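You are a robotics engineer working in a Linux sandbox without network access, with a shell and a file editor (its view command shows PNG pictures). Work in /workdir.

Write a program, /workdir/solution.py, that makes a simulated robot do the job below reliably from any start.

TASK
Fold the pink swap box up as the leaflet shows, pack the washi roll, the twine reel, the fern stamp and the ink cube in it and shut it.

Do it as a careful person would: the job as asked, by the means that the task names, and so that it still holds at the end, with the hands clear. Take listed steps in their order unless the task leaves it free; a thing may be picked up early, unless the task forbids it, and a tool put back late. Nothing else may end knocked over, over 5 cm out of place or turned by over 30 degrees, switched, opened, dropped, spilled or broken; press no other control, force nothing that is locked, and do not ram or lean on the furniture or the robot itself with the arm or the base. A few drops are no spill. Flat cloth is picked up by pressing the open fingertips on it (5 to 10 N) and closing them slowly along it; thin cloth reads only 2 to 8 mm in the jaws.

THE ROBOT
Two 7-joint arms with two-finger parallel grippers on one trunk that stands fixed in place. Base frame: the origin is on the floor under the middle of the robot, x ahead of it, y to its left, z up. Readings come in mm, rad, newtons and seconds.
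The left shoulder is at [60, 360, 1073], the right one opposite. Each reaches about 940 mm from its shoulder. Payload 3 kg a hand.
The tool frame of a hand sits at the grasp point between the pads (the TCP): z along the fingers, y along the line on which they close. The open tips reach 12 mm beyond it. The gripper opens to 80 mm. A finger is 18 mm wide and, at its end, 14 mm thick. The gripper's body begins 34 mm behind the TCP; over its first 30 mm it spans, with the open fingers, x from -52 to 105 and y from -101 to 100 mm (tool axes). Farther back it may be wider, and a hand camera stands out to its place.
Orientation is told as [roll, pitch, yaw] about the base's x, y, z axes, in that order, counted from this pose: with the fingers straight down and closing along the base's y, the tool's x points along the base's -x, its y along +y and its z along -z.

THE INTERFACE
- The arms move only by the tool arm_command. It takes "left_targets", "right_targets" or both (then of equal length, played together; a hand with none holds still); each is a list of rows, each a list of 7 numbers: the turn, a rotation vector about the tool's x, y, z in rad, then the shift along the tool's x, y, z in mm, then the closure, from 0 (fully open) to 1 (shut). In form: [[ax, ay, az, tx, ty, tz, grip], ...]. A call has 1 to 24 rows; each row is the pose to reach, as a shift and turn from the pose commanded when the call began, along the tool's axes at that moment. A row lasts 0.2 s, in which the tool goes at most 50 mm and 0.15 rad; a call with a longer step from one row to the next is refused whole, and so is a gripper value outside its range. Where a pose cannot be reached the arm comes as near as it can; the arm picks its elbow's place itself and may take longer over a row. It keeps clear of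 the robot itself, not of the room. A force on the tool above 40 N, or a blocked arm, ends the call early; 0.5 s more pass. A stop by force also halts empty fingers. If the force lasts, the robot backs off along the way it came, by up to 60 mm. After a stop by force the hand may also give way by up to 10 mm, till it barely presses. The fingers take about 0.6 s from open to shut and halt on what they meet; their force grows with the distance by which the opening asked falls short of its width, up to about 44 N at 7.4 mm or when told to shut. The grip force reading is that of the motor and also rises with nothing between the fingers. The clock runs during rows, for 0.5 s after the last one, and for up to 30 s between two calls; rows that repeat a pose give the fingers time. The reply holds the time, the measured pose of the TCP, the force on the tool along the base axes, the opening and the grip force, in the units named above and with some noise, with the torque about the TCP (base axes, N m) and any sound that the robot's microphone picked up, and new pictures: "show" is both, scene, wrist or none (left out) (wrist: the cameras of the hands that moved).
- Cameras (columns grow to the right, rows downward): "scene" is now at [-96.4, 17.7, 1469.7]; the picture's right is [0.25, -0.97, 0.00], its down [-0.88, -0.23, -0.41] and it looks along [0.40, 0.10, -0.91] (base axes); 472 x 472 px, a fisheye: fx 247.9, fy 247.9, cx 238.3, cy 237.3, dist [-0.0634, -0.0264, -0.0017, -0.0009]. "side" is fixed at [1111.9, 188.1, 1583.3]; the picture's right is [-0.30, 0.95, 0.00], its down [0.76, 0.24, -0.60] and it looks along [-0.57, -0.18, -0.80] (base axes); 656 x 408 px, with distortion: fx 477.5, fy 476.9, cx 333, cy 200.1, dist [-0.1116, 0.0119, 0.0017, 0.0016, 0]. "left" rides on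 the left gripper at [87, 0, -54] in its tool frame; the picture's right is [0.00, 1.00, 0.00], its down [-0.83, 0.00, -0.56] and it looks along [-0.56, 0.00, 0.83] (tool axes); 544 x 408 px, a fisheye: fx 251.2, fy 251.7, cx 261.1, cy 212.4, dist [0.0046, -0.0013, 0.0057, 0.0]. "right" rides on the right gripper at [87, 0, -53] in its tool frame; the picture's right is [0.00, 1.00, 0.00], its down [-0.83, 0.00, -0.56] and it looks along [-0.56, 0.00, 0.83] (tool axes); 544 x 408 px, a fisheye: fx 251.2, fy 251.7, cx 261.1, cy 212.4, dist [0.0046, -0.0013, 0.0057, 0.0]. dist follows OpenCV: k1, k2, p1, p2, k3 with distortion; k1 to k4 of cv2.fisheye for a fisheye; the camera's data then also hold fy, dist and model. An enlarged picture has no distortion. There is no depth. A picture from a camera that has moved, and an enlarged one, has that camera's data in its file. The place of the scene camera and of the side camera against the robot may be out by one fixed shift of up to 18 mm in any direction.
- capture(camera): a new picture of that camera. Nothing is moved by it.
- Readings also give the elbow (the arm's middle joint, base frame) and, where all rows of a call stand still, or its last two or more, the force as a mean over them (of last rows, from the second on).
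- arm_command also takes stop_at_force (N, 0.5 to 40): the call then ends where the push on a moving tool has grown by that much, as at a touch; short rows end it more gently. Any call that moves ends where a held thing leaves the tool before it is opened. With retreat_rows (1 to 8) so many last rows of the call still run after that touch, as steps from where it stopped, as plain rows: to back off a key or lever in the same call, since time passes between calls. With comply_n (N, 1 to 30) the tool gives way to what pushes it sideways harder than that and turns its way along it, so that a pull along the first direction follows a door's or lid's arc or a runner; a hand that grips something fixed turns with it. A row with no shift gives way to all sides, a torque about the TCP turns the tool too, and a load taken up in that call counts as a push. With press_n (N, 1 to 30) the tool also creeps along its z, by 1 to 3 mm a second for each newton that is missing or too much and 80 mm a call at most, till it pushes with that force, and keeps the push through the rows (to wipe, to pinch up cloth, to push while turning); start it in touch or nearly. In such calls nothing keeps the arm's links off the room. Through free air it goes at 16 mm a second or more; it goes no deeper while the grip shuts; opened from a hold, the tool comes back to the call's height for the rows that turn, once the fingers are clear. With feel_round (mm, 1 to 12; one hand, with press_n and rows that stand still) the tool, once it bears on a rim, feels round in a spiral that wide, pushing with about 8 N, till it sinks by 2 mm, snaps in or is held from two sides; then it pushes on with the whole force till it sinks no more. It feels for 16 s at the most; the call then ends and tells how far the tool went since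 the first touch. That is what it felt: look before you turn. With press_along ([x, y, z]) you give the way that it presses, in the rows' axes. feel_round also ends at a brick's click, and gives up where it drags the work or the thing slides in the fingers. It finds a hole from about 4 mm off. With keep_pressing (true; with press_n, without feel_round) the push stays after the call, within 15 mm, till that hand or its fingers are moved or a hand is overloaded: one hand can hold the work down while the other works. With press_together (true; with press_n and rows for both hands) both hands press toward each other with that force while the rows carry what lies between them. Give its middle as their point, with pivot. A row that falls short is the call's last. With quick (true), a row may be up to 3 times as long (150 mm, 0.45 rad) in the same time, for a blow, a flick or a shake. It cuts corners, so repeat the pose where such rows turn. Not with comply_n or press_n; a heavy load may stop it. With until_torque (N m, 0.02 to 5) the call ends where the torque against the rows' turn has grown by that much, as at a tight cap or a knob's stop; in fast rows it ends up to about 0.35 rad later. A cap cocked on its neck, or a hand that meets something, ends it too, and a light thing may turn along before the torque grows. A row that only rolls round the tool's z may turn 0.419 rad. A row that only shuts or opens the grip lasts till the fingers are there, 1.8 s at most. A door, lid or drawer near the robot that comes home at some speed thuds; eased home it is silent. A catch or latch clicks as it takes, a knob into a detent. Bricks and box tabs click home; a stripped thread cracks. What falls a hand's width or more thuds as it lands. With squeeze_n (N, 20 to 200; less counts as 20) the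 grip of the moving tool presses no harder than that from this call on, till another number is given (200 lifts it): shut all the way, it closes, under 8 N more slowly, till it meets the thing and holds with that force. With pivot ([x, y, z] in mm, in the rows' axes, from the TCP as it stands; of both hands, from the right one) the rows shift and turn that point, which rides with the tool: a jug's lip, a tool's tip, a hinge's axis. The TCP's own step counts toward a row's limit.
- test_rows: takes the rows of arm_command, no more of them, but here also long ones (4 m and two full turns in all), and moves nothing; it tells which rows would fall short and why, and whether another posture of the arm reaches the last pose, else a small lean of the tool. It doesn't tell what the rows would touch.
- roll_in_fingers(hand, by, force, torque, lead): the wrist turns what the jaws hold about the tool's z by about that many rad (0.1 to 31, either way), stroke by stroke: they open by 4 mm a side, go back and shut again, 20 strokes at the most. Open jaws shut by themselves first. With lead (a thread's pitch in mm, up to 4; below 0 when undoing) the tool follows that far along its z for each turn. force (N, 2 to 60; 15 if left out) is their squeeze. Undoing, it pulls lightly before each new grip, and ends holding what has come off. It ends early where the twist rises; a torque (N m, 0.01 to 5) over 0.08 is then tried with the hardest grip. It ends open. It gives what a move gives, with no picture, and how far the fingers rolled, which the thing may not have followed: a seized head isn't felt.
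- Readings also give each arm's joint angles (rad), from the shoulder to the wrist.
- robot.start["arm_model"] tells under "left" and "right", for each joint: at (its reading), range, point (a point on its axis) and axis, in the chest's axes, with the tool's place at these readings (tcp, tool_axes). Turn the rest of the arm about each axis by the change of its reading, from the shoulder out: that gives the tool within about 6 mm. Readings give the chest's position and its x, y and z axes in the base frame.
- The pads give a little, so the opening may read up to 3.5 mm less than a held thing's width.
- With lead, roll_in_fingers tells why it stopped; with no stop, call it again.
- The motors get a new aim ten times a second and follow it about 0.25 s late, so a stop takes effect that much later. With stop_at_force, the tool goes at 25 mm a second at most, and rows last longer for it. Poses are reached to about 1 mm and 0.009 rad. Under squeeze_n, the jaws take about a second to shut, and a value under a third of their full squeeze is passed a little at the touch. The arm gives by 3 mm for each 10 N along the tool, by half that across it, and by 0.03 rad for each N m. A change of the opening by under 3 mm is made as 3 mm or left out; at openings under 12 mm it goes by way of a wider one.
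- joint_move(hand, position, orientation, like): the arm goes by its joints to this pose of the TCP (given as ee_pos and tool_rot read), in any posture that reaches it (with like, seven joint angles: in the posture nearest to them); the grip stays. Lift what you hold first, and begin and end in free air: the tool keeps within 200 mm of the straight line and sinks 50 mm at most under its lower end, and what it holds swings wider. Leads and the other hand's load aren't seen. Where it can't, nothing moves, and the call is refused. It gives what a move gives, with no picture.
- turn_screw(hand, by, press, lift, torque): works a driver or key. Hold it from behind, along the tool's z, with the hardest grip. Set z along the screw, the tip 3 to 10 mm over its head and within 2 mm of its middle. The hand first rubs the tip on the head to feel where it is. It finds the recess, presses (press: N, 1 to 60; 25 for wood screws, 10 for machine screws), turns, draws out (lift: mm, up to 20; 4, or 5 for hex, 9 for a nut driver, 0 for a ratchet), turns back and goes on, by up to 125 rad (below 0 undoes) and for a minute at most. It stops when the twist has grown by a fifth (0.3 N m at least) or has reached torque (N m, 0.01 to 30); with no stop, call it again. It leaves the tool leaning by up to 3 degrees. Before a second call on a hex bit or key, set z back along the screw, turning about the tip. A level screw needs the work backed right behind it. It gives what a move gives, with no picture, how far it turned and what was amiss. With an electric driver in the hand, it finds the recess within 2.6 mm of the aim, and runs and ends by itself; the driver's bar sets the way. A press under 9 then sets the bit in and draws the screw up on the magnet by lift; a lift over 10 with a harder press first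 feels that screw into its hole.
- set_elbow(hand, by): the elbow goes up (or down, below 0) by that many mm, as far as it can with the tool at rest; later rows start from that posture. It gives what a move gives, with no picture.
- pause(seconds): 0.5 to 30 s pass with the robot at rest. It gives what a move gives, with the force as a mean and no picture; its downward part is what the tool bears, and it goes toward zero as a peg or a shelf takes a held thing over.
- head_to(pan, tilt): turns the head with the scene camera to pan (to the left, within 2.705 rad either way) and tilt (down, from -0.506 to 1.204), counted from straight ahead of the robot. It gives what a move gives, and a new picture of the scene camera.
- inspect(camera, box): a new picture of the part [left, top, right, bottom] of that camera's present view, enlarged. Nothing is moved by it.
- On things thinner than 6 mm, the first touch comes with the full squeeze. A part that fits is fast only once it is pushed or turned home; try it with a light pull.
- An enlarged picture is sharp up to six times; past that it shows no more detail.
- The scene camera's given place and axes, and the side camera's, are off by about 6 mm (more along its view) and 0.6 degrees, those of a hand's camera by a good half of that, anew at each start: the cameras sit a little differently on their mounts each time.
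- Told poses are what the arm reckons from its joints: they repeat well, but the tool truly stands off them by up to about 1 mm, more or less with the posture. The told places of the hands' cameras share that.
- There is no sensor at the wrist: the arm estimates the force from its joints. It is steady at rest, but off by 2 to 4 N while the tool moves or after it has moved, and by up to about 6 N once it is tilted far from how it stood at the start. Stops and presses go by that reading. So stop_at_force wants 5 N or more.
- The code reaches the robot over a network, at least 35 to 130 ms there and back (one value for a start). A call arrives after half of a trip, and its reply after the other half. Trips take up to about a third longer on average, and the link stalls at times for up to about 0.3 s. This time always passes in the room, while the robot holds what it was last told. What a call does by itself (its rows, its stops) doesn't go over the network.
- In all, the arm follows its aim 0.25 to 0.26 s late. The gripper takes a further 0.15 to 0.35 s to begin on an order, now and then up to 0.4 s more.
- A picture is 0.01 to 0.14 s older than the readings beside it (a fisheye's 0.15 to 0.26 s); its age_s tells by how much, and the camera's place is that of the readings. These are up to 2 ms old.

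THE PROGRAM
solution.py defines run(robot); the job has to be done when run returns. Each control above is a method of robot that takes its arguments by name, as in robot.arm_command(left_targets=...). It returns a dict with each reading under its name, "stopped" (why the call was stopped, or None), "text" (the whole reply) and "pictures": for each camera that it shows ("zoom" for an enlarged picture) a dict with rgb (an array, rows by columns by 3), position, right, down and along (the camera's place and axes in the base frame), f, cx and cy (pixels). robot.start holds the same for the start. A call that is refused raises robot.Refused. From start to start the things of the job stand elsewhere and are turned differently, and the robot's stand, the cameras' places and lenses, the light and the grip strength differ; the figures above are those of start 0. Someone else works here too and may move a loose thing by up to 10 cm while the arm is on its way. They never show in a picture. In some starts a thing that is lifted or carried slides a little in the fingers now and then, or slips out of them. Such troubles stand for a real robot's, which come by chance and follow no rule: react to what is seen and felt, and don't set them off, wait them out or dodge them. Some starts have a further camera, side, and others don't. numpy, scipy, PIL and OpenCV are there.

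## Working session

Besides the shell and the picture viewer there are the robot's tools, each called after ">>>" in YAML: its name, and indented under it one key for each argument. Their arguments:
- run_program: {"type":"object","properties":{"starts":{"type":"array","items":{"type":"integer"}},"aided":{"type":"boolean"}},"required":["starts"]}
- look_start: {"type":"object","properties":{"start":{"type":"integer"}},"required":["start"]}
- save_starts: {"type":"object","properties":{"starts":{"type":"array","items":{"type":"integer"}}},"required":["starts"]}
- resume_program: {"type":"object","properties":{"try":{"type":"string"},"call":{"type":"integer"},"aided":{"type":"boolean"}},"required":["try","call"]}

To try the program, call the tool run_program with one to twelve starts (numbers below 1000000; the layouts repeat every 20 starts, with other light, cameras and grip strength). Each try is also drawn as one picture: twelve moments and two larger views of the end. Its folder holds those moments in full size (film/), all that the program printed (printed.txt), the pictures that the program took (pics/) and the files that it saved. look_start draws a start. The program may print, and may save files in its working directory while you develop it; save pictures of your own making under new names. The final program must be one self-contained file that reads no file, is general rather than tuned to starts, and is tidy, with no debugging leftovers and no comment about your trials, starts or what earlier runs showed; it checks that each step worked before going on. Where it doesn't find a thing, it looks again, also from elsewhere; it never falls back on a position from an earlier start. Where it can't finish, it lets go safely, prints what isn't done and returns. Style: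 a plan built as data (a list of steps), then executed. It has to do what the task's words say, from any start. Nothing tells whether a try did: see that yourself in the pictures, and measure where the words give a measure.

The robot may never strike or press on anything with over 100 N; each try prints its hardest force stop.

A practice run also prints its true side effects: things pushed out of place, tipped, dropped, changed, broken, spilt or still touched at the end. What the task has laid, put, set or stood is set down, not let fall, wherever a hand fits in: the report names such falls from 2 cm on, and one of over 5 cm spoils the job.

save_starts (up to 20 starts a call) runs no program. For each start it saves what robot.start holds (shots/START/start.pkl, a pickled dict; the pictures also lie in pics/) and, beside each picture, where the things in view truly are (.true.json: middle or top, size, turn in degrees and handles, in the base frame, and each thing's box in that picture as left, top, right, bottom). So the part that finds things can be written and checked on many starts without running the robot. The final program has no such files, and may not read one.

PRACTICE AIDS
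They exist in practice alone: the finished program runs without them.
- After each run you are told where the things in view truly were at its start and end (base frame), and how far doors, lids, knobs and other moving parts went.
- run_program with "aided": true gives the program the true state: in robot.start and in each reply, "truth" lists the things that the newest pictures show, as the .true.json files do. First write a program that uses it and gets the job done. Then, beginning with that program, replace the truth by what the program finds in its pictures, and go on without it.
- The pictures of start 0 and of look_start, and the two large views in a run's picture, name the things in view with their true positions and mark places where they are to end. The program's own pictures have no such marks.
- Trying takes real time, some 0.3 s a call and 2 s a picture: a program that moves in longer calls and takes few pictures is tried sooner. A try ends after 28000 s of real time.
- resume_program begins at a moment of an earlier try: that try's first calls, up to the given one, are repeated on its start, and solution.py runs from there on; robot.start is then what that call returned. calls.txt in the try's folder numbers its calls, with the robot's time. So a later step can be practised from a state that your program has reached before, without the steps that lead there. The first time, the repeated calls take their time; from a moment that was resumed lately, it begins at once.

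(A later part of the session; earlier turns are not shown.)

```bash
cd /workdir && cat steps3.py steps4.py steps5.py; cat mk.sh pp.sh sheet.py
```

```text
WING=150
def shift(b,X,Y,yaw=0):
    h='right'; R=down(180)
    b.go(h,(0,-76,70),R,g=0.6); b.sync(h); b.go(h,(0,-76,24),R,step=20)
    b.run({h:[(*b.cmd[h],1)]},hold=4,squeeze_n=30)
    b.o=V(X,Y,760); b.B=rot('z',yaw)
    b.go(h,(0,-76,24),R,step=15,astep=0.05,hold=1); b.say('shifted',h)
    b.grip_to(h,32,hold=2,squeeze_n=200); b.up(h,50); seen(b)
def on_flap(c,u,a,r,R):
    """tip centre of shut fingers that touch a flap (hinge point c, outward u) at angle a, r from the hinge"""
    u=V(*u,0); Z=V(0,0,1); t=a*D; n=u*np.sin(t)-Z*np.cos(t); d=-R.T@n; k=np.tanh(d/0.1)
    off=R@(V(8*k[0],12.3*k[1],-1)+d); ax=np.cross(u,Z); off-=(off@ax)*ax
    return V(*c,1.4)+r*(u*np.cos(t)+Z*np.sin(t))+1.4*n-off
def crease(b,h,c,u,Rs,A,top=174,wait=12):
    r=lambda a:np.interp(a,(0,60,130),(29,27,25))
    Rf=lambda a:Rs(np.interp(a,(60,150),(0,1)))
    for A in A+((70,80,90),)+(((100,110,120,130),(140,150),(160,)) if top>160 else ((100,110,120,130),) if top>130 else ())+((top,),):
        b.path(h,[(on_flap(c,u,a,r(a),Rf(a)),Rf(a)) for a in A],hold=2,step=6); b.say(f'fold {A[-1]}')
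    look(b,p=(0,200,20))
    b.note(b.r.pause(seconds=wait)); b.say('held')
    b.path(h,[(on_flap(c,u,a,r(a),Rf(a)),Rf(a)) for a in ((130,110,90,70,60) if top>130 else (90,70,50,35))]+[(V(*c,50 if top>130 else 25)+50*V(*u,0),Rs(0))],step=15); b.say('off')
def rocked(b,c,u,Rs,width,deg=10):
    h='left'; R=Rs(0); U=V(*u,0); low=on_flap(c,u,0,0,R); low[2]=0
    z=1.5-min((R@V(x,y,0))[2] for x in(-9,9) for y in(-13.3,13.3))
    at=lambda r,dz=0:low+r*U+V(0,0,z+dz)
    b.go(h,at(width+14,50),R,g=1); b.sync(h); b.go(h,at(width+14),R,step=20)
    b.run({'right':[b.cmd['right']]},hold=3,press_n=10,press_along=b.along('right',(0,0,-1)))
    p,Q=b.cmd['right']; e=V(EDGE,0,760)
    def rock(a): M=rot('y',-a); return (e+M@(p-e),M@Q)
    b.run({'right':[rock(deg)]},astep=0.04,hold=2); b.say('tilt')
    b.go(h,at(width-5),R,step=10); b.say('under')
    b.run({'right':[rock(0)]},astep=0.03,hold=2); b.say('flat')
    b.hold('right',22); b.say('hold')
def lid_hold(b):
    H=down(42,30,222); b.go('left',(130,310,120),down(0),g=1)
    b.go('right',(-23,100,110),down(60),g=0.05); seen(b); b.go('right',(-23,193,60),H); b.sync('right')
    b.press('right',(-23,193,7),H,10,keep=False); b.say('rocker')
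def right_wing(b):
    Rs=lambda f:tilt(-12,25,10); c=(70,235); u=(1,0)
    rocked(b,c,u,Rs,33.5); crease(b,'left',c,u,Rs,((30,40,50,60),),WING,0.5); b.up('left',50)
def tuck(b):
    Rs=lambda f:tilt(-100,0,23); c=(43,268); u=(0,1)
    b.go('left',(100,320,80),Rs(0))
    rocked(b,c,u,Rs,35,12); crease(b,'left',c,u,Rs,((30,40,50,60),))
    b.up('right',70)
def left_wing(b):
    h='right'; Rs=lambda f:tilt(155,-28-16*f,-8); c=(-70,184); u=(-1,0); H=down(-158,24,22)
    b.go(h,(-120,110,110),down(100,10,200),g=1); b.go(h,(-150,150,70),Rs(0),g=1)
    b.go('left',(16,230,100),H,g=0.05); seen(b); b.go('left',(16,195,60),H); b.sync('left'); b.press('left',(16,195,6),H,22); b.say('hold')
    b.go(h,on_flap(c,u,0,50,Rs(0))-V(0,0,12),Rs(0)); b.sync(h); b.go(h,on_flap(c,u,0,27,Rs(0))-V(0,0,14),Rs(0),step=10); b.say('under')
    crease(b,h,c,u,Rs,((0,10),(20,30,40,50,60)),WING,0.5)
    b.go(h,(-150,0,100),down(150)); b.up('left',70); look(b,p=(0,150,20)); b.say('end')
def on_lid(Bd,Ld,s,R,x=0):
    B=Bd*D; c=V(79+43.5*np.cos(B),1.4+43.5*np.sin(B))
    return on_flap((x,c[0]),(0,1),Bd+Ld,s,R)+V(0,0,c[1]-1.4)
def back_wall(b,X,Y,extra=None):
    h='right'; R=down(180); Wk=tilt(-90,0,25)
    b.go('left',(30,330,120),Wk,g=1); seen(b)
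    b.go(h,(0,-76,70),R,g=0.6); b.sync(h); b.go(h,(0,-76,24),R,step=20)
    b.run({h:[(*b.cmd[h],1)]},hold=4,squeeze_n=40)
    b.o=V(X,Y,760); b.B=np.eye(3)
    b.go(h,(0,-76,24),R,step=15,astep=0.05,hold=1); b.say('shifted',h)
    if extra: extra(); b.go('left',(30,330,120),Wk)
    def tip(a): M=rot('x',a); e=V(0,-80,0); b.go(h,e+M@(V(0,-76,24)-e),M@R,astep=0.03,hold=1)
    tip(5); b.say('tipped',h)
    b.go('left',(0,290,60),Wk); b.sync('left'); b.go('left',(0,290,7),Wk); b.go('left',(0,268,7),Wk,step=10); b.say('under')
    tip(0); b.say('flat')
    Rf=lambda a:tilt(-90,0,np.interp(a,(0,45),(25,40)))
    for A in ((5,10,20),(30,40,50),(60,70,80),(86,91)):
        b.path('left',[(on_lid(a,0,np.interp(a,(0,50),(139,130)),Rf(a)),Rf(a)) for a in A],step=12,hold=2); b.say(f'raise {A[-1]}')
    look(b,220,(0,50,80)); b.r.pause(seconds=5)
    b.path('left',[(on_lid(a,0,130,Rf(a)),Rf(a)) for a in (80,70,60,50,40,32)]+[((0,310,110),Rf(40))],step=20); b.say('off')
    b.grip_to(h,32,hold=2,squeeze_n=200); b.up(h,50); look(b,220,(0,50,80)); b.say('end')
def shut(b):
    h='right'; H=tilt(90,0,-30); Wk=tilt(-90,0,40); pt=(8,0,12)
    b.go(h,(0,-110,90),H,g=0.3); seen(b); b.go(h,(0,-77,60),H,pt=pt); b.sync(h)
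    b.press(h,(0,-77,46),H,15,pt=pt); b.say('hold')
    b.go('left',on_lid(30,0,150,Wk),Wk); b.sync('left'); b.go('left',on_lid(30,0,130,Wk),Wk)
    Rf=lambda a:tilt(-90,0,np.interp(a,(30,80),(40,15)))
    for A in (((40,0),(50,0),(60,0),(70,0),(80,0),(90,0)),((90,10),(90,20),(90,30)),((90,38),(90,44))):
        b.path('left',[(on_lid(*a,130,Rf(a[1])),Rf(a[1])) for a in A],step=12,hold=2); b.say(f'shut {A[-1]}')
    look(b,220,(0,0,60)); b.up(h,6); b.go(h,(0,-190,90),H); b.say('let go')
    for A in ((50,55,60,65,70),(75,78),(81,84),(87,90),(92,)):
        b.path('left',[(on_lid(90,a,130,Rf(a)),Rf(a)) for a in A],step=5,hold=2); b.say(f'shut {A[-1]}','left')
        if A[-1] in(78,90): look(b,150,(0,0,40))
    b.go('left',b.tip('left')-V(0,0,6),Rf(90),hold=3,quiet=True); b.say('press','left'); b.sync('left')
    for z in (8,20,60): b.up('left',z); b.note(b.r.capture(camera='side')); b.say(f'up {z}','left')
    look(b,150,(0,0,40))
def uncrease(b,c,u,R,angles,h='left'):
    U=V(*u,0)
    def at(a): return V(*c,1.4)+26*(U*np.cos(a*D)+V(0,0,np.sin(a*D)))-U*(9+1.4/np.sin(a*D))
    b.go(h,at(90)-14*U+V(0,0,50),R,g=1); b.sync(h); b.go(h,at(90)-14*U,R)
    for a in angles:
        b.go(h,at(a),R,step=3,hold=3); b.note(b.r.capture(camera='side')); b.say(f'out {a}',h)
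        b.go(h,at(90)-10*U,R,step=5); b.note(b.r.capture(camera='side')); b.say('rest',h)
    b.up(h,60)
def lid_pt(Bd,Ld,s,off=1.4):
    B=Bd*D; t=(Bd+Ld)*D; return V(79+43.5*np.cos(B)+s*np.cos(t)+off*np.sin(t),1.4+43.5*np.sin(B)+s*np.sin(t)-off*np.cos(t))
def front_finger(Bd,Ld,s,ty):
    """open left hand, its front finger on the lid"""
    P=lid_pt(Bd,Ld,s); k=np.clip((180-Bd-Ld-ty)/8,-1,1)
    return (0,*P),tilt(0,0,ty),(0,-46.65-6.65*k,12)
def cup(Ld,zb=33):
    Pb=V(80.9,zb); s=np.linspace(30,100,701); P=np.array([lid_pt(90,Ld,x) for x in s]); i=np.argmin(abs(np.linalg.norm(P-Pb,axis=1)-80))
    d=Pb-P[i]; return (0,*Pb),tilt(0,0,np.arctan2(-d[1],d[0])/D),(0,40,12)
def tuck_pt(Ld,Td,s):
    c=lid_pt(90,Ld,145.5,0); t=(90+Ld+Td)*D; return c+s*V(np.cos(t),np.sin(t))+1.4*V(np.sin(t),-np.cos(t))
def shut2(b):
    h='right'; H=tilt(90,0,-30); pt=(8,0,12); l='left'
    b.go(h,(0,-110,90),H,g=0.3); seen(b); b.go(h,(0,-77,60),H,pt=pt); b.sync(h)
    b.press(h,(0,-77,46),H,15,pt=pt); b.say('hold')
    b.run({l:[(*b.W(*front_finger(30,0,160,40)),0)]}); b.sync(l); b.run({l:[b.W(*front_finger(30,0,130,40))]})
    for A in (((40,0,130,40),(50,0,130,40),(60,0,130,40),(70,0,130,40),(80,0,130,40),(90,0,130,40)),((90,10,130,40),(90,20,125,42),(90,30,110,45)),((90,38,90,48),(90,44,72,50))):
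        b.run({l:[b.W(*front_finger(*a)) for a in A]},step=12,hold=2); b.say(f'shut {A[-1]}')
    b.run({l:[b.W(*cup(44))]},step=5,hold=1); b.say('cup')
    look(b,220,(0,0,60)); b.up(h,6); G=tilt(90,0,-38); gp=(-9,0,12)
    b.go(h,(0,-115,70),H); b.go(h,(0,-100,66),G,g=1,pt=gp); b.say('let go')
    b.run({l:[b.W(*cup(a)) for a in (50,56,62,68)]},step=5,hold=1); b.say('68')
    b.go(h,(0,*tuck_pt(68,98,18)),G,pt=gp,step=4,hold=2); b.say('tuck in'); look(b,150,(0,0,40))
    for A in ((72,76),(78,80)):
        b.run({l:[b.W(*cup(a)) for a in A],h:[b.W((0,*tuck_pt(a,98,np.interp(a,(68,80),(18,8)))),G,gp) for a in A]},step=5,hold=2); b.say(f'in {A[-1]}')
    look(b,150,(0,0,40)); b.go(h,(0,-100,75),G,pt=gp); b.say('guide off')
    for a in (85,88,90,92,94):
        b.run({l:[b.W(*cup(a))]},step=5,hold=2); b.say(f'down {a}','left')
    look(b,150,(0,0,40))
def lid_xyz(th,x,s,n):
    t=th*D; return V(x,79-s*np.cos(t)+n*np.sin(t),44.9+s*np.sin(t)+n*np.cos(t))
def far_cup(b,th,w,roll,x0=19,s=108,n=1.4):
    t=th*D; R=Rot.from_rotvec(V(0,np.cos(t),-np.sin(t))*roll*D).as_matrix()@tilt(-90,0,th)
    return (*b.W(lid_xyz(th,x0,s,n),R,(0,-w/2,12)),1-w/80)
NEAR=(30,-30,-10)
def near_tip(b,th,x,s=108,d=21):
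    return (*b.W(lid_xyz(th,-x,s,-d),tilt(*NEAR),(-9,0,12)),1)
def shut3(b):
    h='right'; H=tilt(90,0,-30); pt=(8,0,12); l='left'; Wk=tilt(-90,0,40); ip=(0,-46.65,12); x=19-6.65
    b.go(l,(52,310,110),Wk,g=0)
    b.go(h,(0,-110,90),H,g=0.3); seen(b); b.go(h,(0,-77,60),H,pt=pt); b.sync(h)
    b.press(h,(0,-77,46),H,15,pt=pt); b.say('hold')
    b.go(l,on_lid(28,0,160,Wk,x),Wk,pt=ip); b.sync(l); b.go(l,on_lid(28,0,130,Wk,x),Wk,pt=ip)
    for A in (((40,0,130),(50,0,130),(60,0,130),(70,0,130),(80,0,130),(90,0,130)),((90,10,130),(90,20,125),(90,30,118),(90,38,112))):
        b.path(l,[(on_lid(*a,Wk,x),Wk) for a in A],step=12,hold=2,pt=ip); b.say(f'shut {A[-1]}')
    b.run({l:[far_cup(b,47,80,0),far_cup(b,47,80,24)]},step=6,hold=1); b.say('cup')
    look(b,220,(0,0,60)); b.up(h,6); b.go(h,(0,-120,70),H); b.go(h,(-110,-110,100),tilt(45,-20,-15),g=1)
    b.run({h:[near_tip(b,47,115)]}); b.sync(h); b.run({h:[near_tip(b,47,90)]}); b.say('let go'); look(b,180,(0,0,60))
    for w,xn in ((68,79),(52,67.5)):
        b.run({l:[far_cup(b,47,w,24)],h:[near_tip(b,47,xn)]},step=3,hold=3); b.say(f'squeeze {w}')
    look(b,180,(0,0,60))
    for A in ((44,41),(38,35),(32,28,24)):
        b.run({l:[far_cup(b,a,52,24) for a in A],h:[near_tip(b,a,67.5) for a in A]},step=4,hold=2); b.say(f'in {A[-1]}')
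    b.run({l:[far_cup(b,24,72,24)],h:[near_tip(b,24,90)]},step=5,hold=2); b.say('release'); look(b,180,(0,0,60))
    b.go(h,(-130,-130,110),tilt(45,-15,-10)); b.run({l:[far_cup(b,24,72,0)]}); b.say('flat')
    for A in ((20,16),(13,10),(7,4),(0,),(-2,)):
        b.run({l:[far_cup(b,a,72,0,x0=np.interp(a,(16,24),(6,19))) for a in A]},step=4,hold=2); b.say(f'down {A[-1]}',l)
    for z in (4,6,20,40): b.up(l,z); b.note(b.r.capture(camera='side')); b.say(f'up {z}',l)
    b.r.pause(seconds=20); b.note(b.r.capture(camera='side')); b.say('later',l); look(b,150,(0,0,40))
def shut4(b):
    h='right'; H=tilt(90,0,-34); Wk=tilt(-90,0,40); pt=(8,0,12); l='left'
    b.go(h,(0,-110,90),H,g=0.3); seen(b); b.go(h,(0,-77,60),H,pt=pt); b.sync(h)
    b.press(h,(0,-77,46),H,15,pt=pt); b.say('hold')
    b.go(l,on_lid(30,0,150,Wk),Wk); b.sync(l); b.go(l,on_lid(30,0,130,Wk),Wk)
    Rf=lambda a:tilt(-90,0,np.interp(a,(30,80),(40,15)))
    for A in (((40,0),(50,0),(60,0),(70,0),(80,0),(90,0)),((90,10),(90,20),(90,30)),((90,38),(90,44))):
        b.path(l,[(on_lid(*a,130,Rf(a[1])),Rf(a[1])) for a in A],step=12,hold=2); b.say(f'shut {A[-1]}')
    for A in ((47,),(50,),(53,),(56,),(60,64),(68,),(72,75,78),(81,84),(87,90),(92,)):
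        if A[0]==72: b.up(h,8); b.go(h,(0,-150,80),H); b.say('let go')
        b.path(l,[(on_lid(90,a,130,Rf(a)),Rf(a)) for a in A],step=4,hold=2); b.note(b.r.capture(camera='side')); b.say(f'shut {A[-1]}',l)
        if b.F(l)[2]>15: break
    look(b,150,(0,0,40)); b.sync(l)
    for z in (4,6,20,40): b.up(l,z); b.note(b.r.capture(camera='side')); b.say(f'up {z}',l)
    b.go(h,(0,-150,80),H)
    b.r.pause(seconds=20); b.note(b.r.capture(camera='side')); b.say('later',l); look(b,150,(0,0,40))
def ridge(th,x,dy=0,dz=0): return lid_xyz(th,x,145.5,0)+V(0,dy,1.6+dz)
def ridge_cup(b,th,w,roll,x0=19,dy=2,ty=0,dz=0):
    return (*b.W(ridge(th,x0,dy,dz),tilt(-90,roll,ty),(0,-w/2,12)),1-w/80)
NEAR=(30,-30,-10)
def near_at(b,th,x):
    R=tilt(*NEAR); c=min((V(i,j,12) for i in(-9,9) for j in(-13.3,13.3)),key=lambda c:-(R@c)[0])
    return (*b.W(ridge(th,-x,5,-27),R,c),1)
def shut5(b):
    h='right'; H=tilt(90,0,-30); pt=(8,0,12); l='left'; Wk=tilt(-90,0,40); ip=(0,-46.65,12); x=19-6.65
    b.go(l,(52,310,110),Wk,g=0)
    b.go(h,(0,-110,90),H,g=0.3); seen(b); b.go(h,(0,-77,60),H,pt=pt); b.sync(h)
    b.press(h,(0,-77,46),H,15,pt=pt); b.say('hold')
    b.go(l,on_lid(28,0,160,Wk,x),Wk,pt=ip); b.sync(l); b.go(l,on_lid(28,0,130,Wk,x),Wk,pt=ip)
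    for A in (((40,0,130),(50,0,130),(60,0,130),(70,0,130),(80,0,130),(90,0,130)),((90,10,130),(90,20,132),(90,30,134),(90,38,136))):
        b.path(l,[(on_lid(*a,Wk,x),Wk) for a in A],step=12,hold=2,pt=ip); b.say(f'shut {A[-1]}')
    b.run({l:[ridge_cup(b,49,80,0,ty=38),ridge_cup(b,49,80,0,ty=15),ridge_cup(b,49,80,24,ty=5)]},step=6,hold=1); b.say('cup')
    look(b,220,(0,0,60)); b.up(h,12); b.go(h,(0,-120,70),H); b.go(h,(-110,-110,110),tilt(50,-20,-15),g=1)
    b.run({h:[near_at(b,49,115)]}); b.sync(h); b.run({h:[near_at(b,49,92)]}); b.say('let go'); look(b,180,(0,0,60))
    for w,xn in ((68,80),(56,70)):
        b.run({l:[ridge_cup(b,49,w,24,ty=5)],h:[near_at(b,49,xn)]},step=3,hold=3); b.say(f'squeeze {w}')
    look(b,180,(0,0,60))
    for A in ((46,43),(40,37),(34,31,28)):
        b.run({l:[ridge_cup(b,a,56,24,ty=5) for a in A],h:[near_at(b,a,70) for a in A]},step=4,hold=2); b.say(f'in {A[-1]}')
        if b.F(l)[2]>12: return
    b.run({l:[ridge_cup(b,28,72,24,ty=5)],h:[near_at(b,28,92)]},step=5,hold=2); b.say('release'); look(b,180,(0,0,60))
    b.go(h,(-130,-130,130),tilt(45,-15,-10)); b.run({l:[ridge_cup(b,28,72,0,ty=5)]}); b.say('flat')
    for A in ((24,20,16),(13,10),(7,4),(0,),(-2,)):
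        b.run({l:[ridge_cup(b,a,72,0,x0=np.interp(a,(16,28),(6,19)),dy=np.interp(a,(16,28),(16,2)),dz=np.interp(a,(0,16,28),(0,-2,0)),ty=5) for a in A]},step=4,hold=2); b.say(f'down {A[-1]}',l)
        if b.F(l)[2]>12: break
    b.sync(l)
    for z in (4,6,20,40): b.up(l,z); b.note(b.r.capture(camera='side')); b.say(f'up {z}',l)
    b.r.pause(seconds=20); b.note(b.r.capture(camera='side')); b.say('later',l); look(b,150,(0,0,40))
def seat(b):
    h='right'; R=down(180); b.go(h,(0,-74,70),R,g=1); b.sync(h); b.go(h,(0,-63,50),R)
    for z in (42,38,35,32):
        b.go(h,(0,-63,z),R,step=3,hold=2,quiet=True); b.note(b.r.capture(camera='side')); b.say(f'seat {z}',h)
        if b.F(h)[2]>26: break
    b.go(h,(0,-63,70),R); b.note(b.r.capture(camera='side')); b.say('seated',h)
def back_wall2(b,X,Y):
    h='right'; R=down(180); Wk=tilt(-90,0,25); l='left'
    b.go(l,(30,330,120),Wk,g=1); seen(b)
    b.go(h,(0,-76,70),R,g=0.6); b.sync(h); b.go(h,(0,-76,24),R,step=20)
    b.run({h:[(*b.cmd[h],1)]},hold=4,squeeze_n=40)
    b.o=V(X,Y,760); b.B=np.eye(3)
    b.go(h,(0,-76,24),R,step=15,astep=0.05,hold=1); b.say('shifted',h)
    def tip(a): M=rot('x',a); e=V(0,-80,0); b.go(h,e+M@(V(0,-76,24)-e),M@R,astep=0.03,hold=1)
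    tip(5); b.say('tipped',h)
    b.go(l,(0,330,60),Wk); b.sync(l); b.go(l,(0,330,7),Wk); b.go(l,(0,296,7),Wk,step=10); b.say('under')
    tip(0); b.say('flat')
    Rf=lambda a:tilt(-90,0,np.interp(a,(0,45),(25,40)))
    for A in ((5,10,20),(30,40,50),(60,70,80),(86,92,98)):
        b.path(l,[(on_lid(a,0,165,Rf(a)),Rf(a)) for a in A],step=14,hold=2); b.say(f'raise {A[-1]}')
    b.path(l,[(on_lid(a,0,165,Rf(a)),Rf(a)) for a in (80,70,60,50,40,32)]+[((0,330,130),Rf(40))],step=20); b.say('off'); look(b,220,(0,50,80))
    Rf=lambda a:tilt(-90,0,np.interp(a,(0,50),(10,0)))
    def inside(a,r=150): return V(0,79+r*np.cos(a*D)-12*np.sin(a*D),6+r*np.sin(a*D))
    b.path(l,[((0,310,215),Rf(20)),((0,150,215),Rf(50))]+[(inside(a),Rf(a)) for a in (62,50,40)],step=25); b.say('over')
    b.path(l,[(inside(a),Rf(a)) for a in (30,20,10,0)],step=12,hold=2); b.say('down')
    b.r.pause(seconds=5)
    b.path(l,[(inside(a),Rf(a)) for a in (10,20,30,40)]+[((0,200,160),Rf(30))],step=20); b.note(b.r.capture(camera='side')); b.say('rest')
    b.grip_to(h,32,hold=2,squeeze_n=200); b.up(h,50); look(b,220,(0,50,80)); b.say('end')
def lid_arc(p,a): r=p[1]-79; return V(p[0],79+r*np.cos(a*D),p[2]+r*np.sin(a*D))
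def lid_flap(b,hold,H,at,h,c,u,Rs,width,top,wait=0.5):
    R=Rs(0); U=V(*u,0); low=on_flap(c,u,0,0,R); low[2]=0
    z=1.5-min((R@V(x,y,0))[2] for x in(-9,9) for y in(-13.3,13.3))
    under=lambda r,dz=0:low+r*U+V(0,0,z+dz)
    b.go(h,under(width+45,100),R,g=1); b.sync(h); b.path(h,[(under(width+30),R),(under(width-6),R)],step=25); b.say('under')
    b.go(hold,lid_arc(at,36)+V(0,0,30),H,g=0.05); b.sync(hold)
    b.path(hold,[(lid_arc(at,a),H) for a in (36,24,12,5)],step=12); b.say('lid low')
    b.press(hold,at,H,22); b.say('hold')
    r=lambda a:np.interp(a,(0,60,130),(29,27,25)); Rf=lambda a:Rs(np.interp(a,(60,150),(0,1)))
    b.path(h,[(on_flap(c,u,a,r(a),Rf(a)),Rf(a)) for a in np.linspace(35,top,int((top-35)/12)+1)],hold=2,step=8); b.say(f'fold {top}')
    b.r.pause(seconds=wait)
    b.path(h,[(on_flap(c,u,a,r(a),Rf(a)),Rf(a)) for a in np.linspace(top,top*.4,6)]+[(V(*c,top*.3-5)+55*U,R),(V(*c,110)+75*U,R)],step=20); b.say('off')
    b.path(hold,[(lid_arc(at,a),H) for a in (10,20,36)]+[(lid_arc(at,36)+V(0,0,50),H)],step=15); b.sync(hold); look(b,220,(0,150,40)); b.say('rest')
def lid_flaps(b):
    H=down(42,30,222); b.go('left',(130,310,150),down(0),g=1); b.go('right',(-23,60,140),down(60),g=0.05); seen(b)
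    lid_flap(b,'right',H,V(-23,193,7),'left',(70,235),(1,0),lambda f:tilt(-12,25,10),33.5,112); seen(b)
    b.go('left',(130,350,130),tilt(-70,0,23))
    lid_flap(b,'right',H,V(-23,193,7),'left',(43,268),(0,1),lambda f:tilt(-100,0,23),35,170); seen(b)
    b.go('right',(-130,90,140),down(100,10,200),g=1); b.go('left',(30,250,170),down(-158,24,22),g=0.05)
    lid_flap(b,'left',down(-158,24,22),V(16,195,6),'right',(-70,184),(-1,0),lambda f:tilt(155,-28-16*f,-8),33.5,112)
    b.go('right',(-150,0,120),down(150)); b.go('left',(50,330,180),down(-90)); seen(b); b.say('end')
#!/bin/bash
# usage: mk.sh files... <<< body of run
cat lib1.py "$@" > solution.py
{ echo "def body(b):"; sed 's/^/    /'; echo "def run(robot):"; echo "    try: body(Bot(robot))"; echo "    except SystemExit_: pass"; echo "    json.dump(LOG,open('log.json','w'),default=float)"; } >> solution.py
python3 -m py_compile solution.py
#!/bin/bash
# last printed, without the named fields
d=$(ls -d runs/* | sort -t/ -k2 -n | tail -1); sed -E "s/ [LR]?(${1:-zzz})=[-0-9.]*//g; s/\.0([],] )/\1/g; s/ +/ /g" $d/printed.txt | cut -c1-${2:-230} | head -${3:-60}
import sys,glob,re
from PIL import Image,ImageDraw
# usage: sheet.py run cols width pattern [first last]
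run=sys.argv[1]
if not run.startswith('runs/'): run=sorted(glob.glob(f'runs/{run}*'))[-1] if run!='last' else sorted(glob.glob('runs/*'),key=lambda s:int(s.split('/')[1].split('_')[0]))[-1]
cols=int(sys.argv[2]); w=int(sys.argv[3]); pat=sys.argv[4]
fs=[f for f in sorted(glob.glob(run+'/pics/*.png')+glob.glob(run+'/*.png')+glob.glob(run+'/*.jpg')+glob.glob(run+'/files/*.*g')) if re.search(pat,f.split('/')[-1])]
if len(sys.argv)>5: fs=fs[int(sys.argv[5]):int(sys.argv[6]) if len(sys.argv)>6 else None]
ims=[Image.open(f).convert('RGB') for f in fs]
h=max(int(w*i.height/i.width) for i in ims)
M=Image.new('RGB',(w*min(cols,len(ims)),h*((len(ims)+cols-1)//cols)))
for i,(f,im) in enumerate(zip(fs,ims)):
    im=im.resize((w,int(w*im.height/im.width)),Image.LANCZOS); d=ImageDraw.Draw(im); t=f.split('/')[-1][:-4]; d.rectangle([0,0,7*len(t),12],fill=(0,0,0)); d.text((2,0),t,fill=(255,255,0))
    M.paste(im,((i%cols)*w,(i//cols)*h))
M.save('my/sheet.png'); print(run,len(ims),M.size)
```

View /workdir/my/leaf.png

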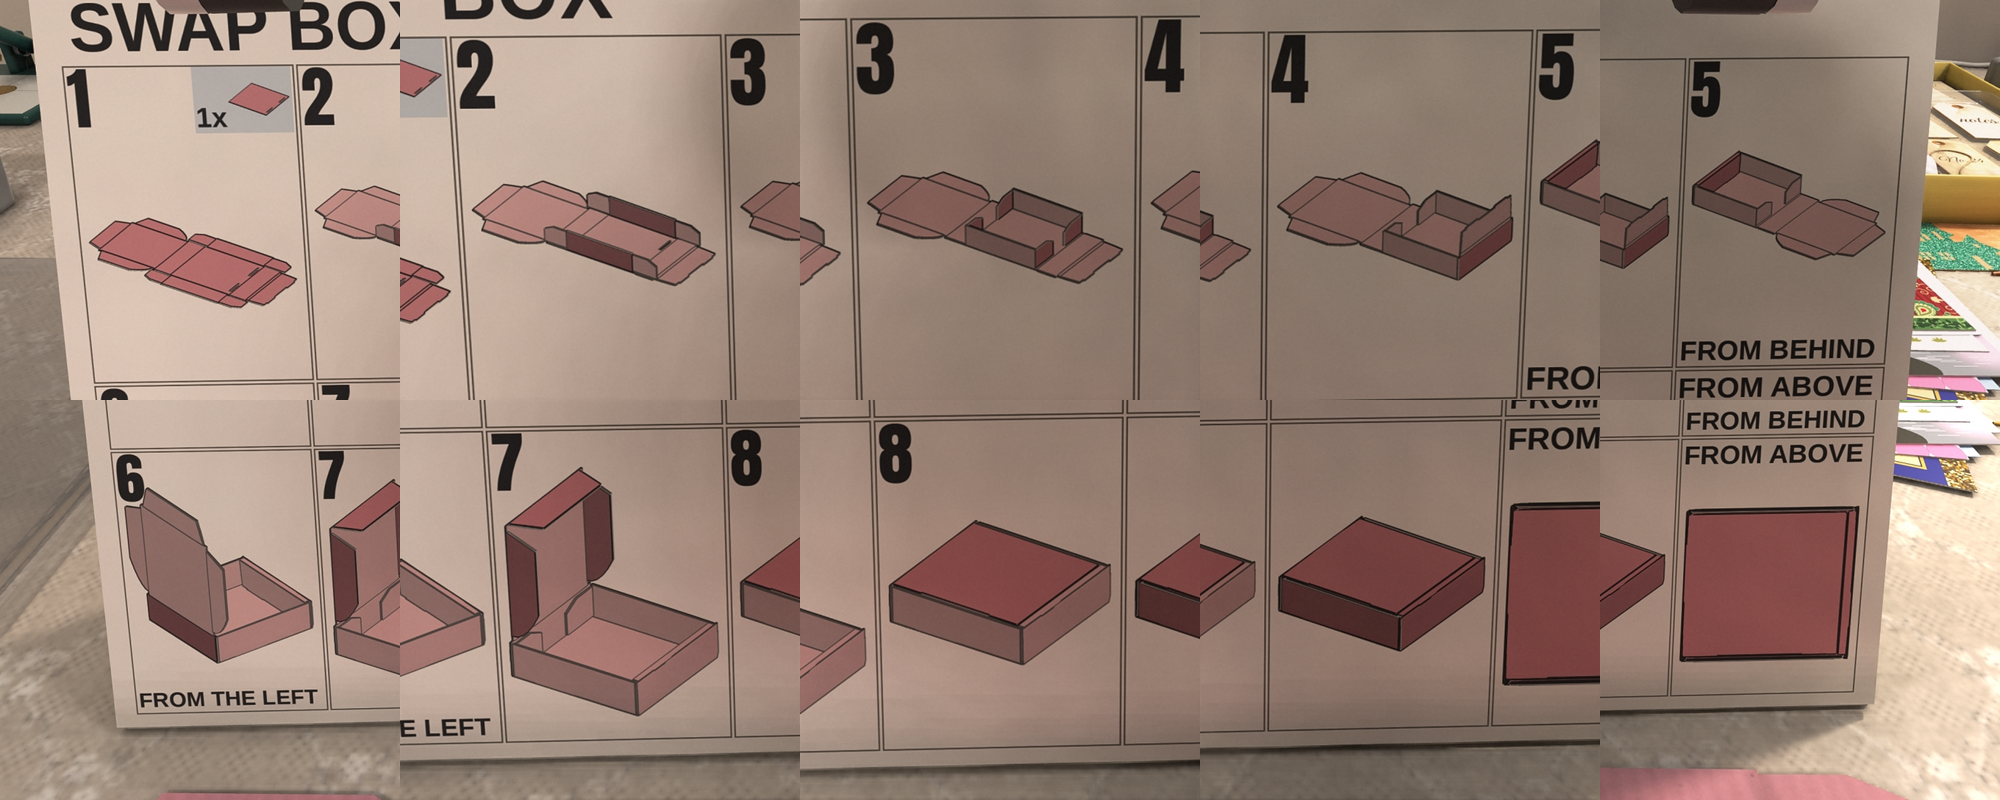

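View /workdir/start0/pics/000_scene.png

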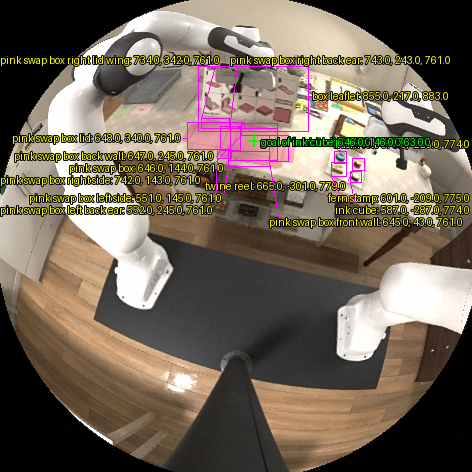

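```bash
cd /workdir && cat runs/046_start0/printed.txt | cut -c1-330 | head -50; cat arm.py | head -80; cat fake.py t1.py
```

```text
310.3 seat 42 r tip[  0.  -62.9  45.6] F[-3.4 -0.8  7.7] w0.0 frontwall=89.4 innerwall=98.6 Lside=88.6 Rside=88.6 walltop=80.3 | box [550.0, 141.0, 761.0] 2.0 tilt 0
311.8 seat 38 r tip[ -0.  -63.   45.1] F[-3.2 -1.2 12.7] w0.0 frontwall=89.8 innerwall=98.5 Lside=88.6 Rside=88.6 walltop=80.4 | box [550.0, 141.0, 761.0] 2.0 tilt 0
313.1 seat 35 r tip[  0.1 -61.9  45.1] F[-6.2 -3.1 19.3] w0.0 frontwall=90.6 innerwall=94.4 Lside=88.9 Rside=88.9 walltop=84.6 | box [550.0, 141.0, 761.0] 2.0 tilt 0
314.3 seat 32 r tip[  0.1 -61.8  44.8] F[-8.  -3.3 23.5] w0.0 frontwall=90.7 innerwall=91.5 Lside=89.0 Rside=89.0 walltop=87.5 | box [550.0, 141.0, 761.0] 2.0 tilt 0
315.9 seated r tip[ -0.2 -63.4  70.1] F[-2.   0.4  0.6] w0.0 frontwall=89.3 innerwall=91.1 Lside=89.0 Rside=89.0 walltop=88.0 | box [550.0, 140.0, 762.0] 2.0 tilt 0
324.9 shifted r tip[ -0.3 -76.1  24.8] F[ 0.4 -0.4 -0.9] w9.4  | box [570.0, 59.0, 762.0] 0.0 tilt 0
326.2 tipped r tip[  0.2 -78.6  24.6] F[-0.3 -1.  -2. ] w9.4 backwall=-1.1 | box [570.0, 59.0, 768.0] 0.0 tilt 4
   OFF left 4.0
329.9 under l tip[  1.1 299.9   7.6] F[ 0.8  9.1 -1.2] w0.0 r tip[  0.9 -82.6  24.6] F[-0.6 -8.3  1. ] w9.7 lid=1.0 | box [571.0, 54.0, 765.0] 0.0 tilt 3
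   OFF right 5.0
331.2 flat l tip[  0.9 299.4   7.7] F[ 1.3  9.1 -0.2] w0.0 r tip[  1.2 -80.8  24.6] F[ -1.1 -10.2   0.4] w9.7 lid=4.8 | box [571.0, 54.0, 762.0] 0.0 tilt 0
333.4 raise 20 l tip[  0.  283.3  65. ] F[1.  5.3 0.7] w0.0 r tip[  0.5 -78.6  24.4] F[-1.4 -6.   0.3] w9.4 lid=13.9 lidflap=1.7 | box [570.0, 56.0, 762.0] 0.0 tilt 0
336.2 raise 50 l tip[ -0.6 219.4 152.7] F[ 0.7  0.6 -2.3] w0.0 r tip[ -0.3 -76.5  24.5] F[-0.6 -2.1 -0.9] w9.4 lid=27.0 lidflap=2.1 | box [570.0, 59.0, 763.0] 0.0 tilt 1
339.0 raise 80 l tip[ -1.6 122.4 199.5] F[-0.2  0.9 -1.9] w0.0 r tip[ -0.2 -76.6  24.5] F[-0.8 -1.9 -1.1] w9.4 lid=27.0 lidflap=2.1 | box [570.0, 59.0, 763.0] 0.0 tilt 1
341.1 raise 98 l tip[ -1.2  56.9 201.3] F[-0.6  1.1 -1.5] w0.0 r tip[ -0.2 -76.7  24.4] F[-0.6 -2.  -1.3] w9.4 lid=26.9 lidflap=2.1 | box [570.0, 59.0, 762.0] 0.0 tilt 0
345.3 off l tip[ -0.4 328.7 130.1] F[ 0.9  0.2 -0.5] w0.0 r tip[ -0.2 -76.5  24.5] F[-1.9 -2.1 -0.3] w9.4 backwall=29.0 lidflap=1.5 | box [570.0, 59.0, 762.0] 0.0 tilt 0
350.1 over l tip[ -0.6 185.7 101.6] F[ 1.  -0.4 -0.5] w0.0 r tip[ -0.2 -76.4  24.5] F[ 0.1 -2.1  0.3] w9.4 lid=10.2 lidflap=1.5 | box [570.0, 59.0, 762.0] 0.0 tilt 0
353.5 down l tip[ -0.3 229.1   5.1] F[ 0.4 -0.5 -0.9] w0.0 r tip[ -0.3 -76.5  24.5] F[-0.8 -1.2  0.6] w9.4 lidflap=1.4 | box [570.0, 59.0, 762.0] 0.0 tilt 0
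361.8 rest l tip[ -0.6 199.1 159.3] F[ 0.9 -1.  -1.2] w0.0 r tip[ -0.2 -76.4  24.5] F[ 0.6 -0.6  0.8] w9.4 lid=4.1 lidflap=1.4 | box [570.0, 59.0, 762.0] 0.0 tilt 0
364.6 end l tip[ -0.7 198.9 159.3] F[ 1.7 -0.4 -1. ] w0.0 r tip[ -0.2 -75.7  74.6] F[-1.7 -1.  -0.9] w31.7 lid=4.1 lidflap=1.4 | box [570.0, 59.0, 761.0] 0.0 tilt 0
376.3 under l tip[106.2 235.5   8.3] F[ 1.8 -0.7 -0.7] w0.0 r tip[-22.8  61.1 139.6] F[-1.2  0.5  0.1] w76.3 backwall=5.0 lid=4.3 lidflap=1.4 | box [570.0, 58.0, 761.0] 2.0 tilt 0
381.0 lid low l tip[106.5 235.1   8.2] F[ 1.1 -0.4 -1.8] w0.0 r tip[-23.  192.4  16.7] F[-1.3 -1.2  1.1] w76.3 backwall=5.1 lid=4.1 lidflap=1.4 | box [568.0, 58.0, 772.0] 1.0 tilt 6
385.1 hold l tip[106.  235.    8.5] F[ 1.9  0.1 -1.3] w0.0 r tip[-23.1 193.    7.3] F[-6.1 -6.3 22.2] w76.3 backwall=5.4 lid=2.6 lidflap=1.4 | box [569.0, 58.0, 775.0] 2.0 tilt 8
388.3 fold 112 l tip[ 70.6 235.6  19.5] F[ 0.2  0.  -1.7] w0.0 r tip[-23.  193.1   7.3] F[-6.1 -6.4 22.6] w76.3 backwall=5.4 lid=2.6 lidflap=1.4 | box [569.0, 58.0, 775.0] 2.0 tilt 8
392.5 off l tip[144.1 235.4 108.9] F[ 1.9 -0.2 -1.8] w0.0 r tip[-23.  193.1   7.3] F[-5.9 -6.  21.8] w76.3 backwall=5.4 lid=2.6 lidflap=1.4 | box [569.0, 58.0, 775.0] 2.0 tilt 8
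   OFF right 11.4
395.2 rest l tip[145.1 235.8 109. ] F[ 0.9  0.1 -2.1] w0.0 r tip[-22.7 171.  112.5] F[-1.  -1.6 -1.8] w76.3 backwall=5.4 lid=3.7 lidflap=1.4 | box [569.0, 57.0, 761.0] 2.0 tilt 0
402.8 under l tip[ 42.7 305.8   6. ] F[ 0.1  0.7 -0.8] w0.0 r tip[-16.9 173.8 112.3] F[-0.6 -0.3 -0.3] w76.3 backwall=5.4 lid=3.7 lidflap=1.4 | box [569.0, 57.0, 761.0] 2.0 tilt 0
405.9 lid low l tip[ 42.7 305.8   6.1] F[ 1.4 -0.  -1.7] w0.0 r tip[-23.  193.1  16.9] F[ 0.2 -1.5  2.2] w76.3 backwall=5.5 lid=4.7 lidflap=1.4 | box [565.0, 56.0, 774.0] 1.0 tilt 7
410.2 hold l tip[ 42.  305.5   5.2] F[ 0.8  0.6 -4.3] w0.0 r tip[-22.4 194.1   7.1] F[-3.1 -7.6 21.5] w76.3 backwall=5.4 lid=3.7 lidflap=29.8 | box [566.0, 57.0, 777.0] 1.0 tilt 9
   OFF left 6.3
414.0 fold 170 l tip[ 43.5 241.1  13.6] F[ 0.  11.6  5.1] w0.0 r tip[-22.2 194.    6.9] F[-2.6 -7.6 21.2] w76.3 backwall=5.4 lid=3.3 lidflap=159.1 | box [566.0, 56.0, 776.0] 0.0 tilt 9
418.2 off l tip[ 42.3 343.5 109.8] F[-0.4  0.1 -1.7] w0.0 r tip[-22.1 193.9   7. ] F[-2.2 -7.3 20.9] w76.3 backwall=5.4 lid=3.3 lidflap=87.8 | box [565.0, 56.0, 776.0] 0.0 tilt 9
   OFF right 11.4
421.0 rest l tip[ 42.8 343.5 108.9] F[ 0.6  0.2 -1.5] w0.0 r tip[-22.6 170.6 112.6] F[1.5 0.3 0.4] w76.3 backwall=5.3 lid=3.8 lidflap=87.8 | box [566.0, 54.0, 761.0] 1.0 tilt 0
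430.8 under l tip[ 29.3 250.1 169.6] F[ 1.6 -1.1 -1.8] w76.0 r tip[-108.2  183.8    9.6] F[ 0.6 -0.7  1.1] w0.0 backwall=5.6 lid=4.1 lidflap=87.8 | box [570.0, 51.0, 761.0] -1.0 tilt 0
434.7 lid low l tip[ 17.1 194.7  17. ] F[ 0.9 -0.9 -0.5] w75.6 r tip[-107.7  183.4    9.6] F[ 0.3 -0.1  1.2] w0.0 backwall=5.6 lid=4.1 lidflap=87.0 | box [570.0, 52.0, 769.0] -1.0 tilt 5
439.2 hold l tip[ 16.6 195.    6.6] F[-6.5  2.3 21.7] w76.0 r tip[-108.1  183.4    9.9] F[0.4 0.1 1.3] w0.0 backwall=5.6 lid=3.1 lidflap=87.0 | box [570.0, 52.0, 776.0] -1.0 tilt 9
441.5 fold 112 l tip[ 16.6 195.    6.6] F[-6.8  2.4 21.9] w76.0 r tip[-72.1 183.2  17.7] F[-3.  -0.9  2. ] w0.0 backwall=5.6 lid=3.1 lidflap=87.0 | box [570.0, 52.0, 776.0] -1.0 tilt 9
445.8 off l tip[ 16.6 195.    6.6] F[-6.5  2.3 21.7] w76.0 r tip[-145.4  183.2  110.2] F[ 0.6 -1.3 -0.9] w0.0 backwall=5.6 lid=3.1 lidflap=87.0 | box [570.0, 52.0, 776.0] -1.0 tilt 9
   OFF left 8.0
448.5 rest l tip[ 15.8 173.8 116.2] F[ 1.5 -0.7 -2.1] w76.0 r tip[-144.7  183.5  110.2] F[ 0.5 -1.3 -0.5] w0.0 backwall=5.6 lid=3.7 lidflap=87.0 | box [570.0, 51.0, 761.0] -1.0 tilt 0
452.7 end l tip[ 36.6 335.  180.1] F[ 0.4 -1.2 -0.6] w76.0 r tip[-153.6   -1.4  121.7] F[-2.2 -1.  -2. ] w0.0 backwall=5.6 lid=3.7 lidflap=87.0 | box [570.0, 51.0, 761.0] -1.0 tilt 0
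import pickle,numpy as np
from lib1 import *
AM=pickle.load(open('/workdir/shots/0/start.pkl','rb'))['arm_model']
C=V(0,0,1073.1)
def fk(h,q):
    m=AM[h]; R=np.eye(3); t=np.zeros(3); P=[];A=[]
    for i in range(7):
        p=V(*m['point'][i]); a=V(*m['axis'][i]); a/=np.linalg.norm(a)
        P.append(R@p+t+C); A.append(R@a)
        Q=Rot.from_rotvec(a*(q[i]-m['at'][i])).as_matrix()
        t=t+R@(p-Q@p); R=R@Q
    return V(*P),V(*A),R@V(*m['tcp'])+t+C,R@V(*m['tool_axes']).T
def ik(h,p,R,q,it=30,qn=None,k=0.0):
    q=V(*q); rg=V(*AM[h]['range'])
    for _ in range(it):
        P,A,x,Rx=fk(h,q); e=np.r_[(p-x)/300,Rot.from_matrix(R@Rx.T).as_rotvec()]
        J=np.r_[np.cross(A,x-P).T/300,A.T]; Ji=J.T@np.linalg.inv(J@J.T+1e-4*np.eye(6))
        d=Ji@e
        if qn is not None: d+=k*(np.eye(7)-Ji@J)@(qn-q)
        q=np.clip(q+d*min(1,0.3/(abs(d).max()+1e-9)),rg[:,0],rg[:,1])
        if qn is None and abs(e).max()<1e-4: break
    P,A,x,Rx=fk(h,q)
    return q,np.linalg.norm(p-x)+300*Rot.from_matrix(R@Rx.T).magnitude()
def hand_spheres(w=0):
    S=[]
    for y in np.linspace(-86,86,13):
        S+=[(0,y,-50,15,'body'),(0,y,-72,19,'body'),(0,y,-98,20,'body')]
    for s in(-1,1): S+=[(0,s*(w/2+6.7),5,8,'finger'),(0,s*(w/2+12),-10,9,'finger'),(0,s*(w/2+16),-25,10,'finger')]
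    S+=[(-40,y,z,13,'lbox') for y in(-6,6) for z in(-54,-74)]+[(93,0,-66,23,'cam'),(60,0,-82,8,'cam')]
    S+=[(0,0,z,45,'wrist') for z in(-150,-175,-200,-225,-250)]+[(0,60,-135,28,'knob'),(0,-60,-125,12,'knob')]
    return S
def spheres(h,q,w=0):
    P,A,x,R=fk(h,q); S=[(*(x+R@V(*s[:3])),s[3],s[4]) for s in hand_spheres(w)]
    W=P[5]; E=P[3]; j7=x-207*R[:,2]
    S+=[(*(W+A[5]*d),50,'j6') for d in(-45,-20,0,20,45)]+[(*(W+(j7-W)*.5),48,'l6')]
    back=A[4]*np.sign(A[4]@(E-W))
    S+=[(*(W+back*d+A[5]*s*o),r,'fore') for d,o,r in((50,55,35),(100,50,32),(150,45,32),(200,25,40),(250,0,58),(300,0,58)) for s in(-1,1)]
    S+=[(*(E+A[3]*d),60,'elbow') for d in(-50,0,50)]
    return S
def gap(qL,qR,wL=0,wR=0):
    a=spheres('left',qL,wL); b=spheres('right',qR,wR)
    X=V(*[s[:4] for s in a]);Y=V(*[s[:4] for s in b])
    d=np.linalg.norm(X[:,None,:3]-Y[None,:,:3],axis=2)-X[:,None,3]-Y[None,:,3]
    i,j=np.unravel_index(d.argmin(),d.shape); return round(d[i,j]),a[i][4],b[j][4]
def swivel(P):
    S=P[1];W=P[5];E=P[3]; u=(W-S)/np.linalg.norm(W-S); e=(E-S)-((E-S)@u)*u; z=V(0,0,1)-u[2]*u; z/=np.linalg.norm(z); y=np.cross(z,u)
    return np.arctan2(e@y,e@z),u,e
def ik7(h,p,R,q,sw=0.):
    q=V(*q); rg=V(*AM[h]['range'])
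    for _ in range(40):
        P,A,x,Rx=fk(h,q); e=np.r_[(p-x)/300,Rot.from_matrix(R@Rx.T).as_rotvec()]
        J=np.r_[np.cross(A,x-P).T/300,A.T]; Ji=J.T@np.linalg.inv(J@J.T+1e-5*np.eye(6)); d=Ji@e
        n=np.linalg.svd(J)[2][-1]; s0=swivel(P)[0]; ds=(swivel(fk(h,q+1e-3*n)[0])[0]-s0)/1e-3
        es=sw-s0; d+=n*np.clip(es*ds/(ds*ds+1e-3),-.2,.2)
        q=q+d*min(1,0.3/(abs(d).max()+1e-9))
        if abs(e).max()<1e-4 and abs(es)<2e-3: break
    P,A,x,Rx=fk(h,q)
    return q,np.linalg.norm(p-x)+300*Rot.from_matrix(R@Rx.T).magnitude(),np.minimum(q-rg[:,0],rg[:,1]-q).min()
def iks(h,p,R,q):
    best=None
    for sw in (4 if h=='left' else -3,12,-12,24,-24):
        r=ik7(h,p,R,q,sw*D)
        if best is None or r[2]>best[2]+.03: best=r
        if best[2]>0.03: break
    return best[:2]
def iks(h,p,R,q):
    q=V(*q); rg=V(*AM[h]['range']); sw=(4 if h=='left' else -3)*D
    def cost(q):
        m=np.minimum(q-rg[:,0],rg[:,1]-q)
        return (swivel(fk(h,q)[0])[0]-sw)**2+0.01*q[4]**2+30*(np.maximum(0,0.08-m)**2).sum()
    for it in range(14):
        P,A,x,Rx=fk(h,q); e=np.r_[(p-x)/300,Rot.from_matrix(R@Rx.T).as_rotvec()]
        J=np.r_[np.cross(A,x-P).T/300,A.T]; d=J.T@np.linalg.solve(J@J.T+1e-3*np.eye(6),e)
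        if it<4:
            n=np.linalg.svd(J)[2][-1]; g=(cost(q+1e-3*n)-cost(q-1e-3*n))/2e-3; d-=n*np.clip(g*.6,-.03,.03)
        elif abs(e).max()<3e-4: break
        q=np.clip(q+d*min(1,0.1/(abs(d).max()+1e-9)),rg[:,0],rg[:,1])
    P,A,x,Rx=fk(h,q)
    return q,np.linalg.norm(p-x)+300*Rot.from_matrix(R@Rx.T).magnitude()
from arm import *
import traceback
class Fake:
    """kinematic stand-in: reports clearances between the arms and to joint limits"""
    def __init__(s,box=(550,170),q=None,verbose=False):
        s.q=q or {h:V(*AM[h]['at']) for h in AM}; s.cmd={h:fk(h,s.q[h])[2:] for h in AM}; s.w={h:80. for h in AM}; s.t=0; s.box=box; s.verbose=verbose
        s.start=s.reply()
    def reply(s,stopped=None):
        r=dict(stopped=stopped,text='t:',t=s.t,pictures={},truth=[dict(name='pink swap box',centre=[*s.box,761],yaw=0,tilt=0)])
        for h in AM:
            p,R=s.cmd[h]; r[h+'_ee_pos']=p; r[h+'_tool_rot']=Rot.from_matrix(R@R0.T).as_euler('xyz'); r[h+'_width']=s.w[h]; r[h+'_contact_force']=[0,0,0]; r[h+'_joint angles']=s.q[h]; r[h+'_grasp_force']=0
        return r
    def arm_command(s,left_targets=None,right_targets=None,**kw):
        T={h:t for h,t in(('left',left_targets),('right',right_targets)) if t}; c0=dict(s.cmd); worst=(999,); err=0; lim=(9,); stopped=None; low=(999,)
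        for i in range(len(next(iter(T.values())))):
            moved=False
            for h in T:
                r=T[h][i]; p,R=c0[h]; new=(p+R@V(*r[3:6]),R@Rot.from_rotvec(r[:3]).as_matrix()); s.w[h]=80*(1-r[6])
                if i and np.allclose(new[0],s.cmd[h][0]) and np.allclose(new[1],s.cmd[h][1]): continue
                moved=True; s.cmd[h]=new
                s.q[h],e=iks(h,*s.cmd[h],s.q[h]); err=max(err,e); rg=V(*AM[h]['range']); m=np.minimum(s.q[h]-rg[:,0],rg[:,1]-s.q[h]); lim=min(lim,(round(float(m.min()),2),h,int(m.argmin())+1))
                for x in spheres(h,s.q[h],s.w[h]):
                    if x[4]!='finger' and x[0]+x[3]>s.box[0]-40: low=min(low,(round(x[2]-x[3]-760),h,x[4]))
                if 'stop_at_force' in kw and (s.cmd[h][0]+12*s.cmd[h][1][:,2])[2]<763.5: stopped='as much as'
            if moved: worst=min(worst,gap(s.q['left'],s.q['right'],s.w['left'],s.w['right']))
            s.t+=.2
            if stopped: break
        s.t+=.5
        bad=worst[0]<50 or err>2 or lim[0]<0.04 or low[0]<20
        if bad or s.verbose:
            fr=[f for f in traceback.extract_stack() if 'steps' in f.filename or f.filename=='<stdin>'][-1]
            print(f"   {fr.name}:{fr.lineno}",'/'.join(T),'gap',worst,'err',round(err),'lim',lim,'low',low,*(['\n      ',np.round(s.q['left'],2),np.round(s.q['right'],2)] if s.verbose else []))
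        return s.reply(stopped)
    def pause(s,seconds): s.t+=seconds; return s.reply()
    def capture(s,camera): return s.reply()
def fakebot(edge,Y=170,**k):
    b=Bot(Fake((edge+40,Y),**k)); b.zoom=lambda *a,**k:None; b.say=lambda *a,**k:None; b.frame(); return b
from fake import *
import sys
for edge,Y in eval(__import__("os").environ.get("T","((355,182),(420,170),(500,253),(558,171))")):
    print('EDGE',edge,Y)
    g=dict(globals()); [exec(compile(open(f).read(),f,'exec'),g) for f in sorted(__import__('glob').glob('steps[0-9].py'))]; g['EDGE']=edge
    b=fakebot(edge,Y); b.go('left',(0,20,60),down(0))
    [g[f](b) for f in sys.argv[1:]]
```

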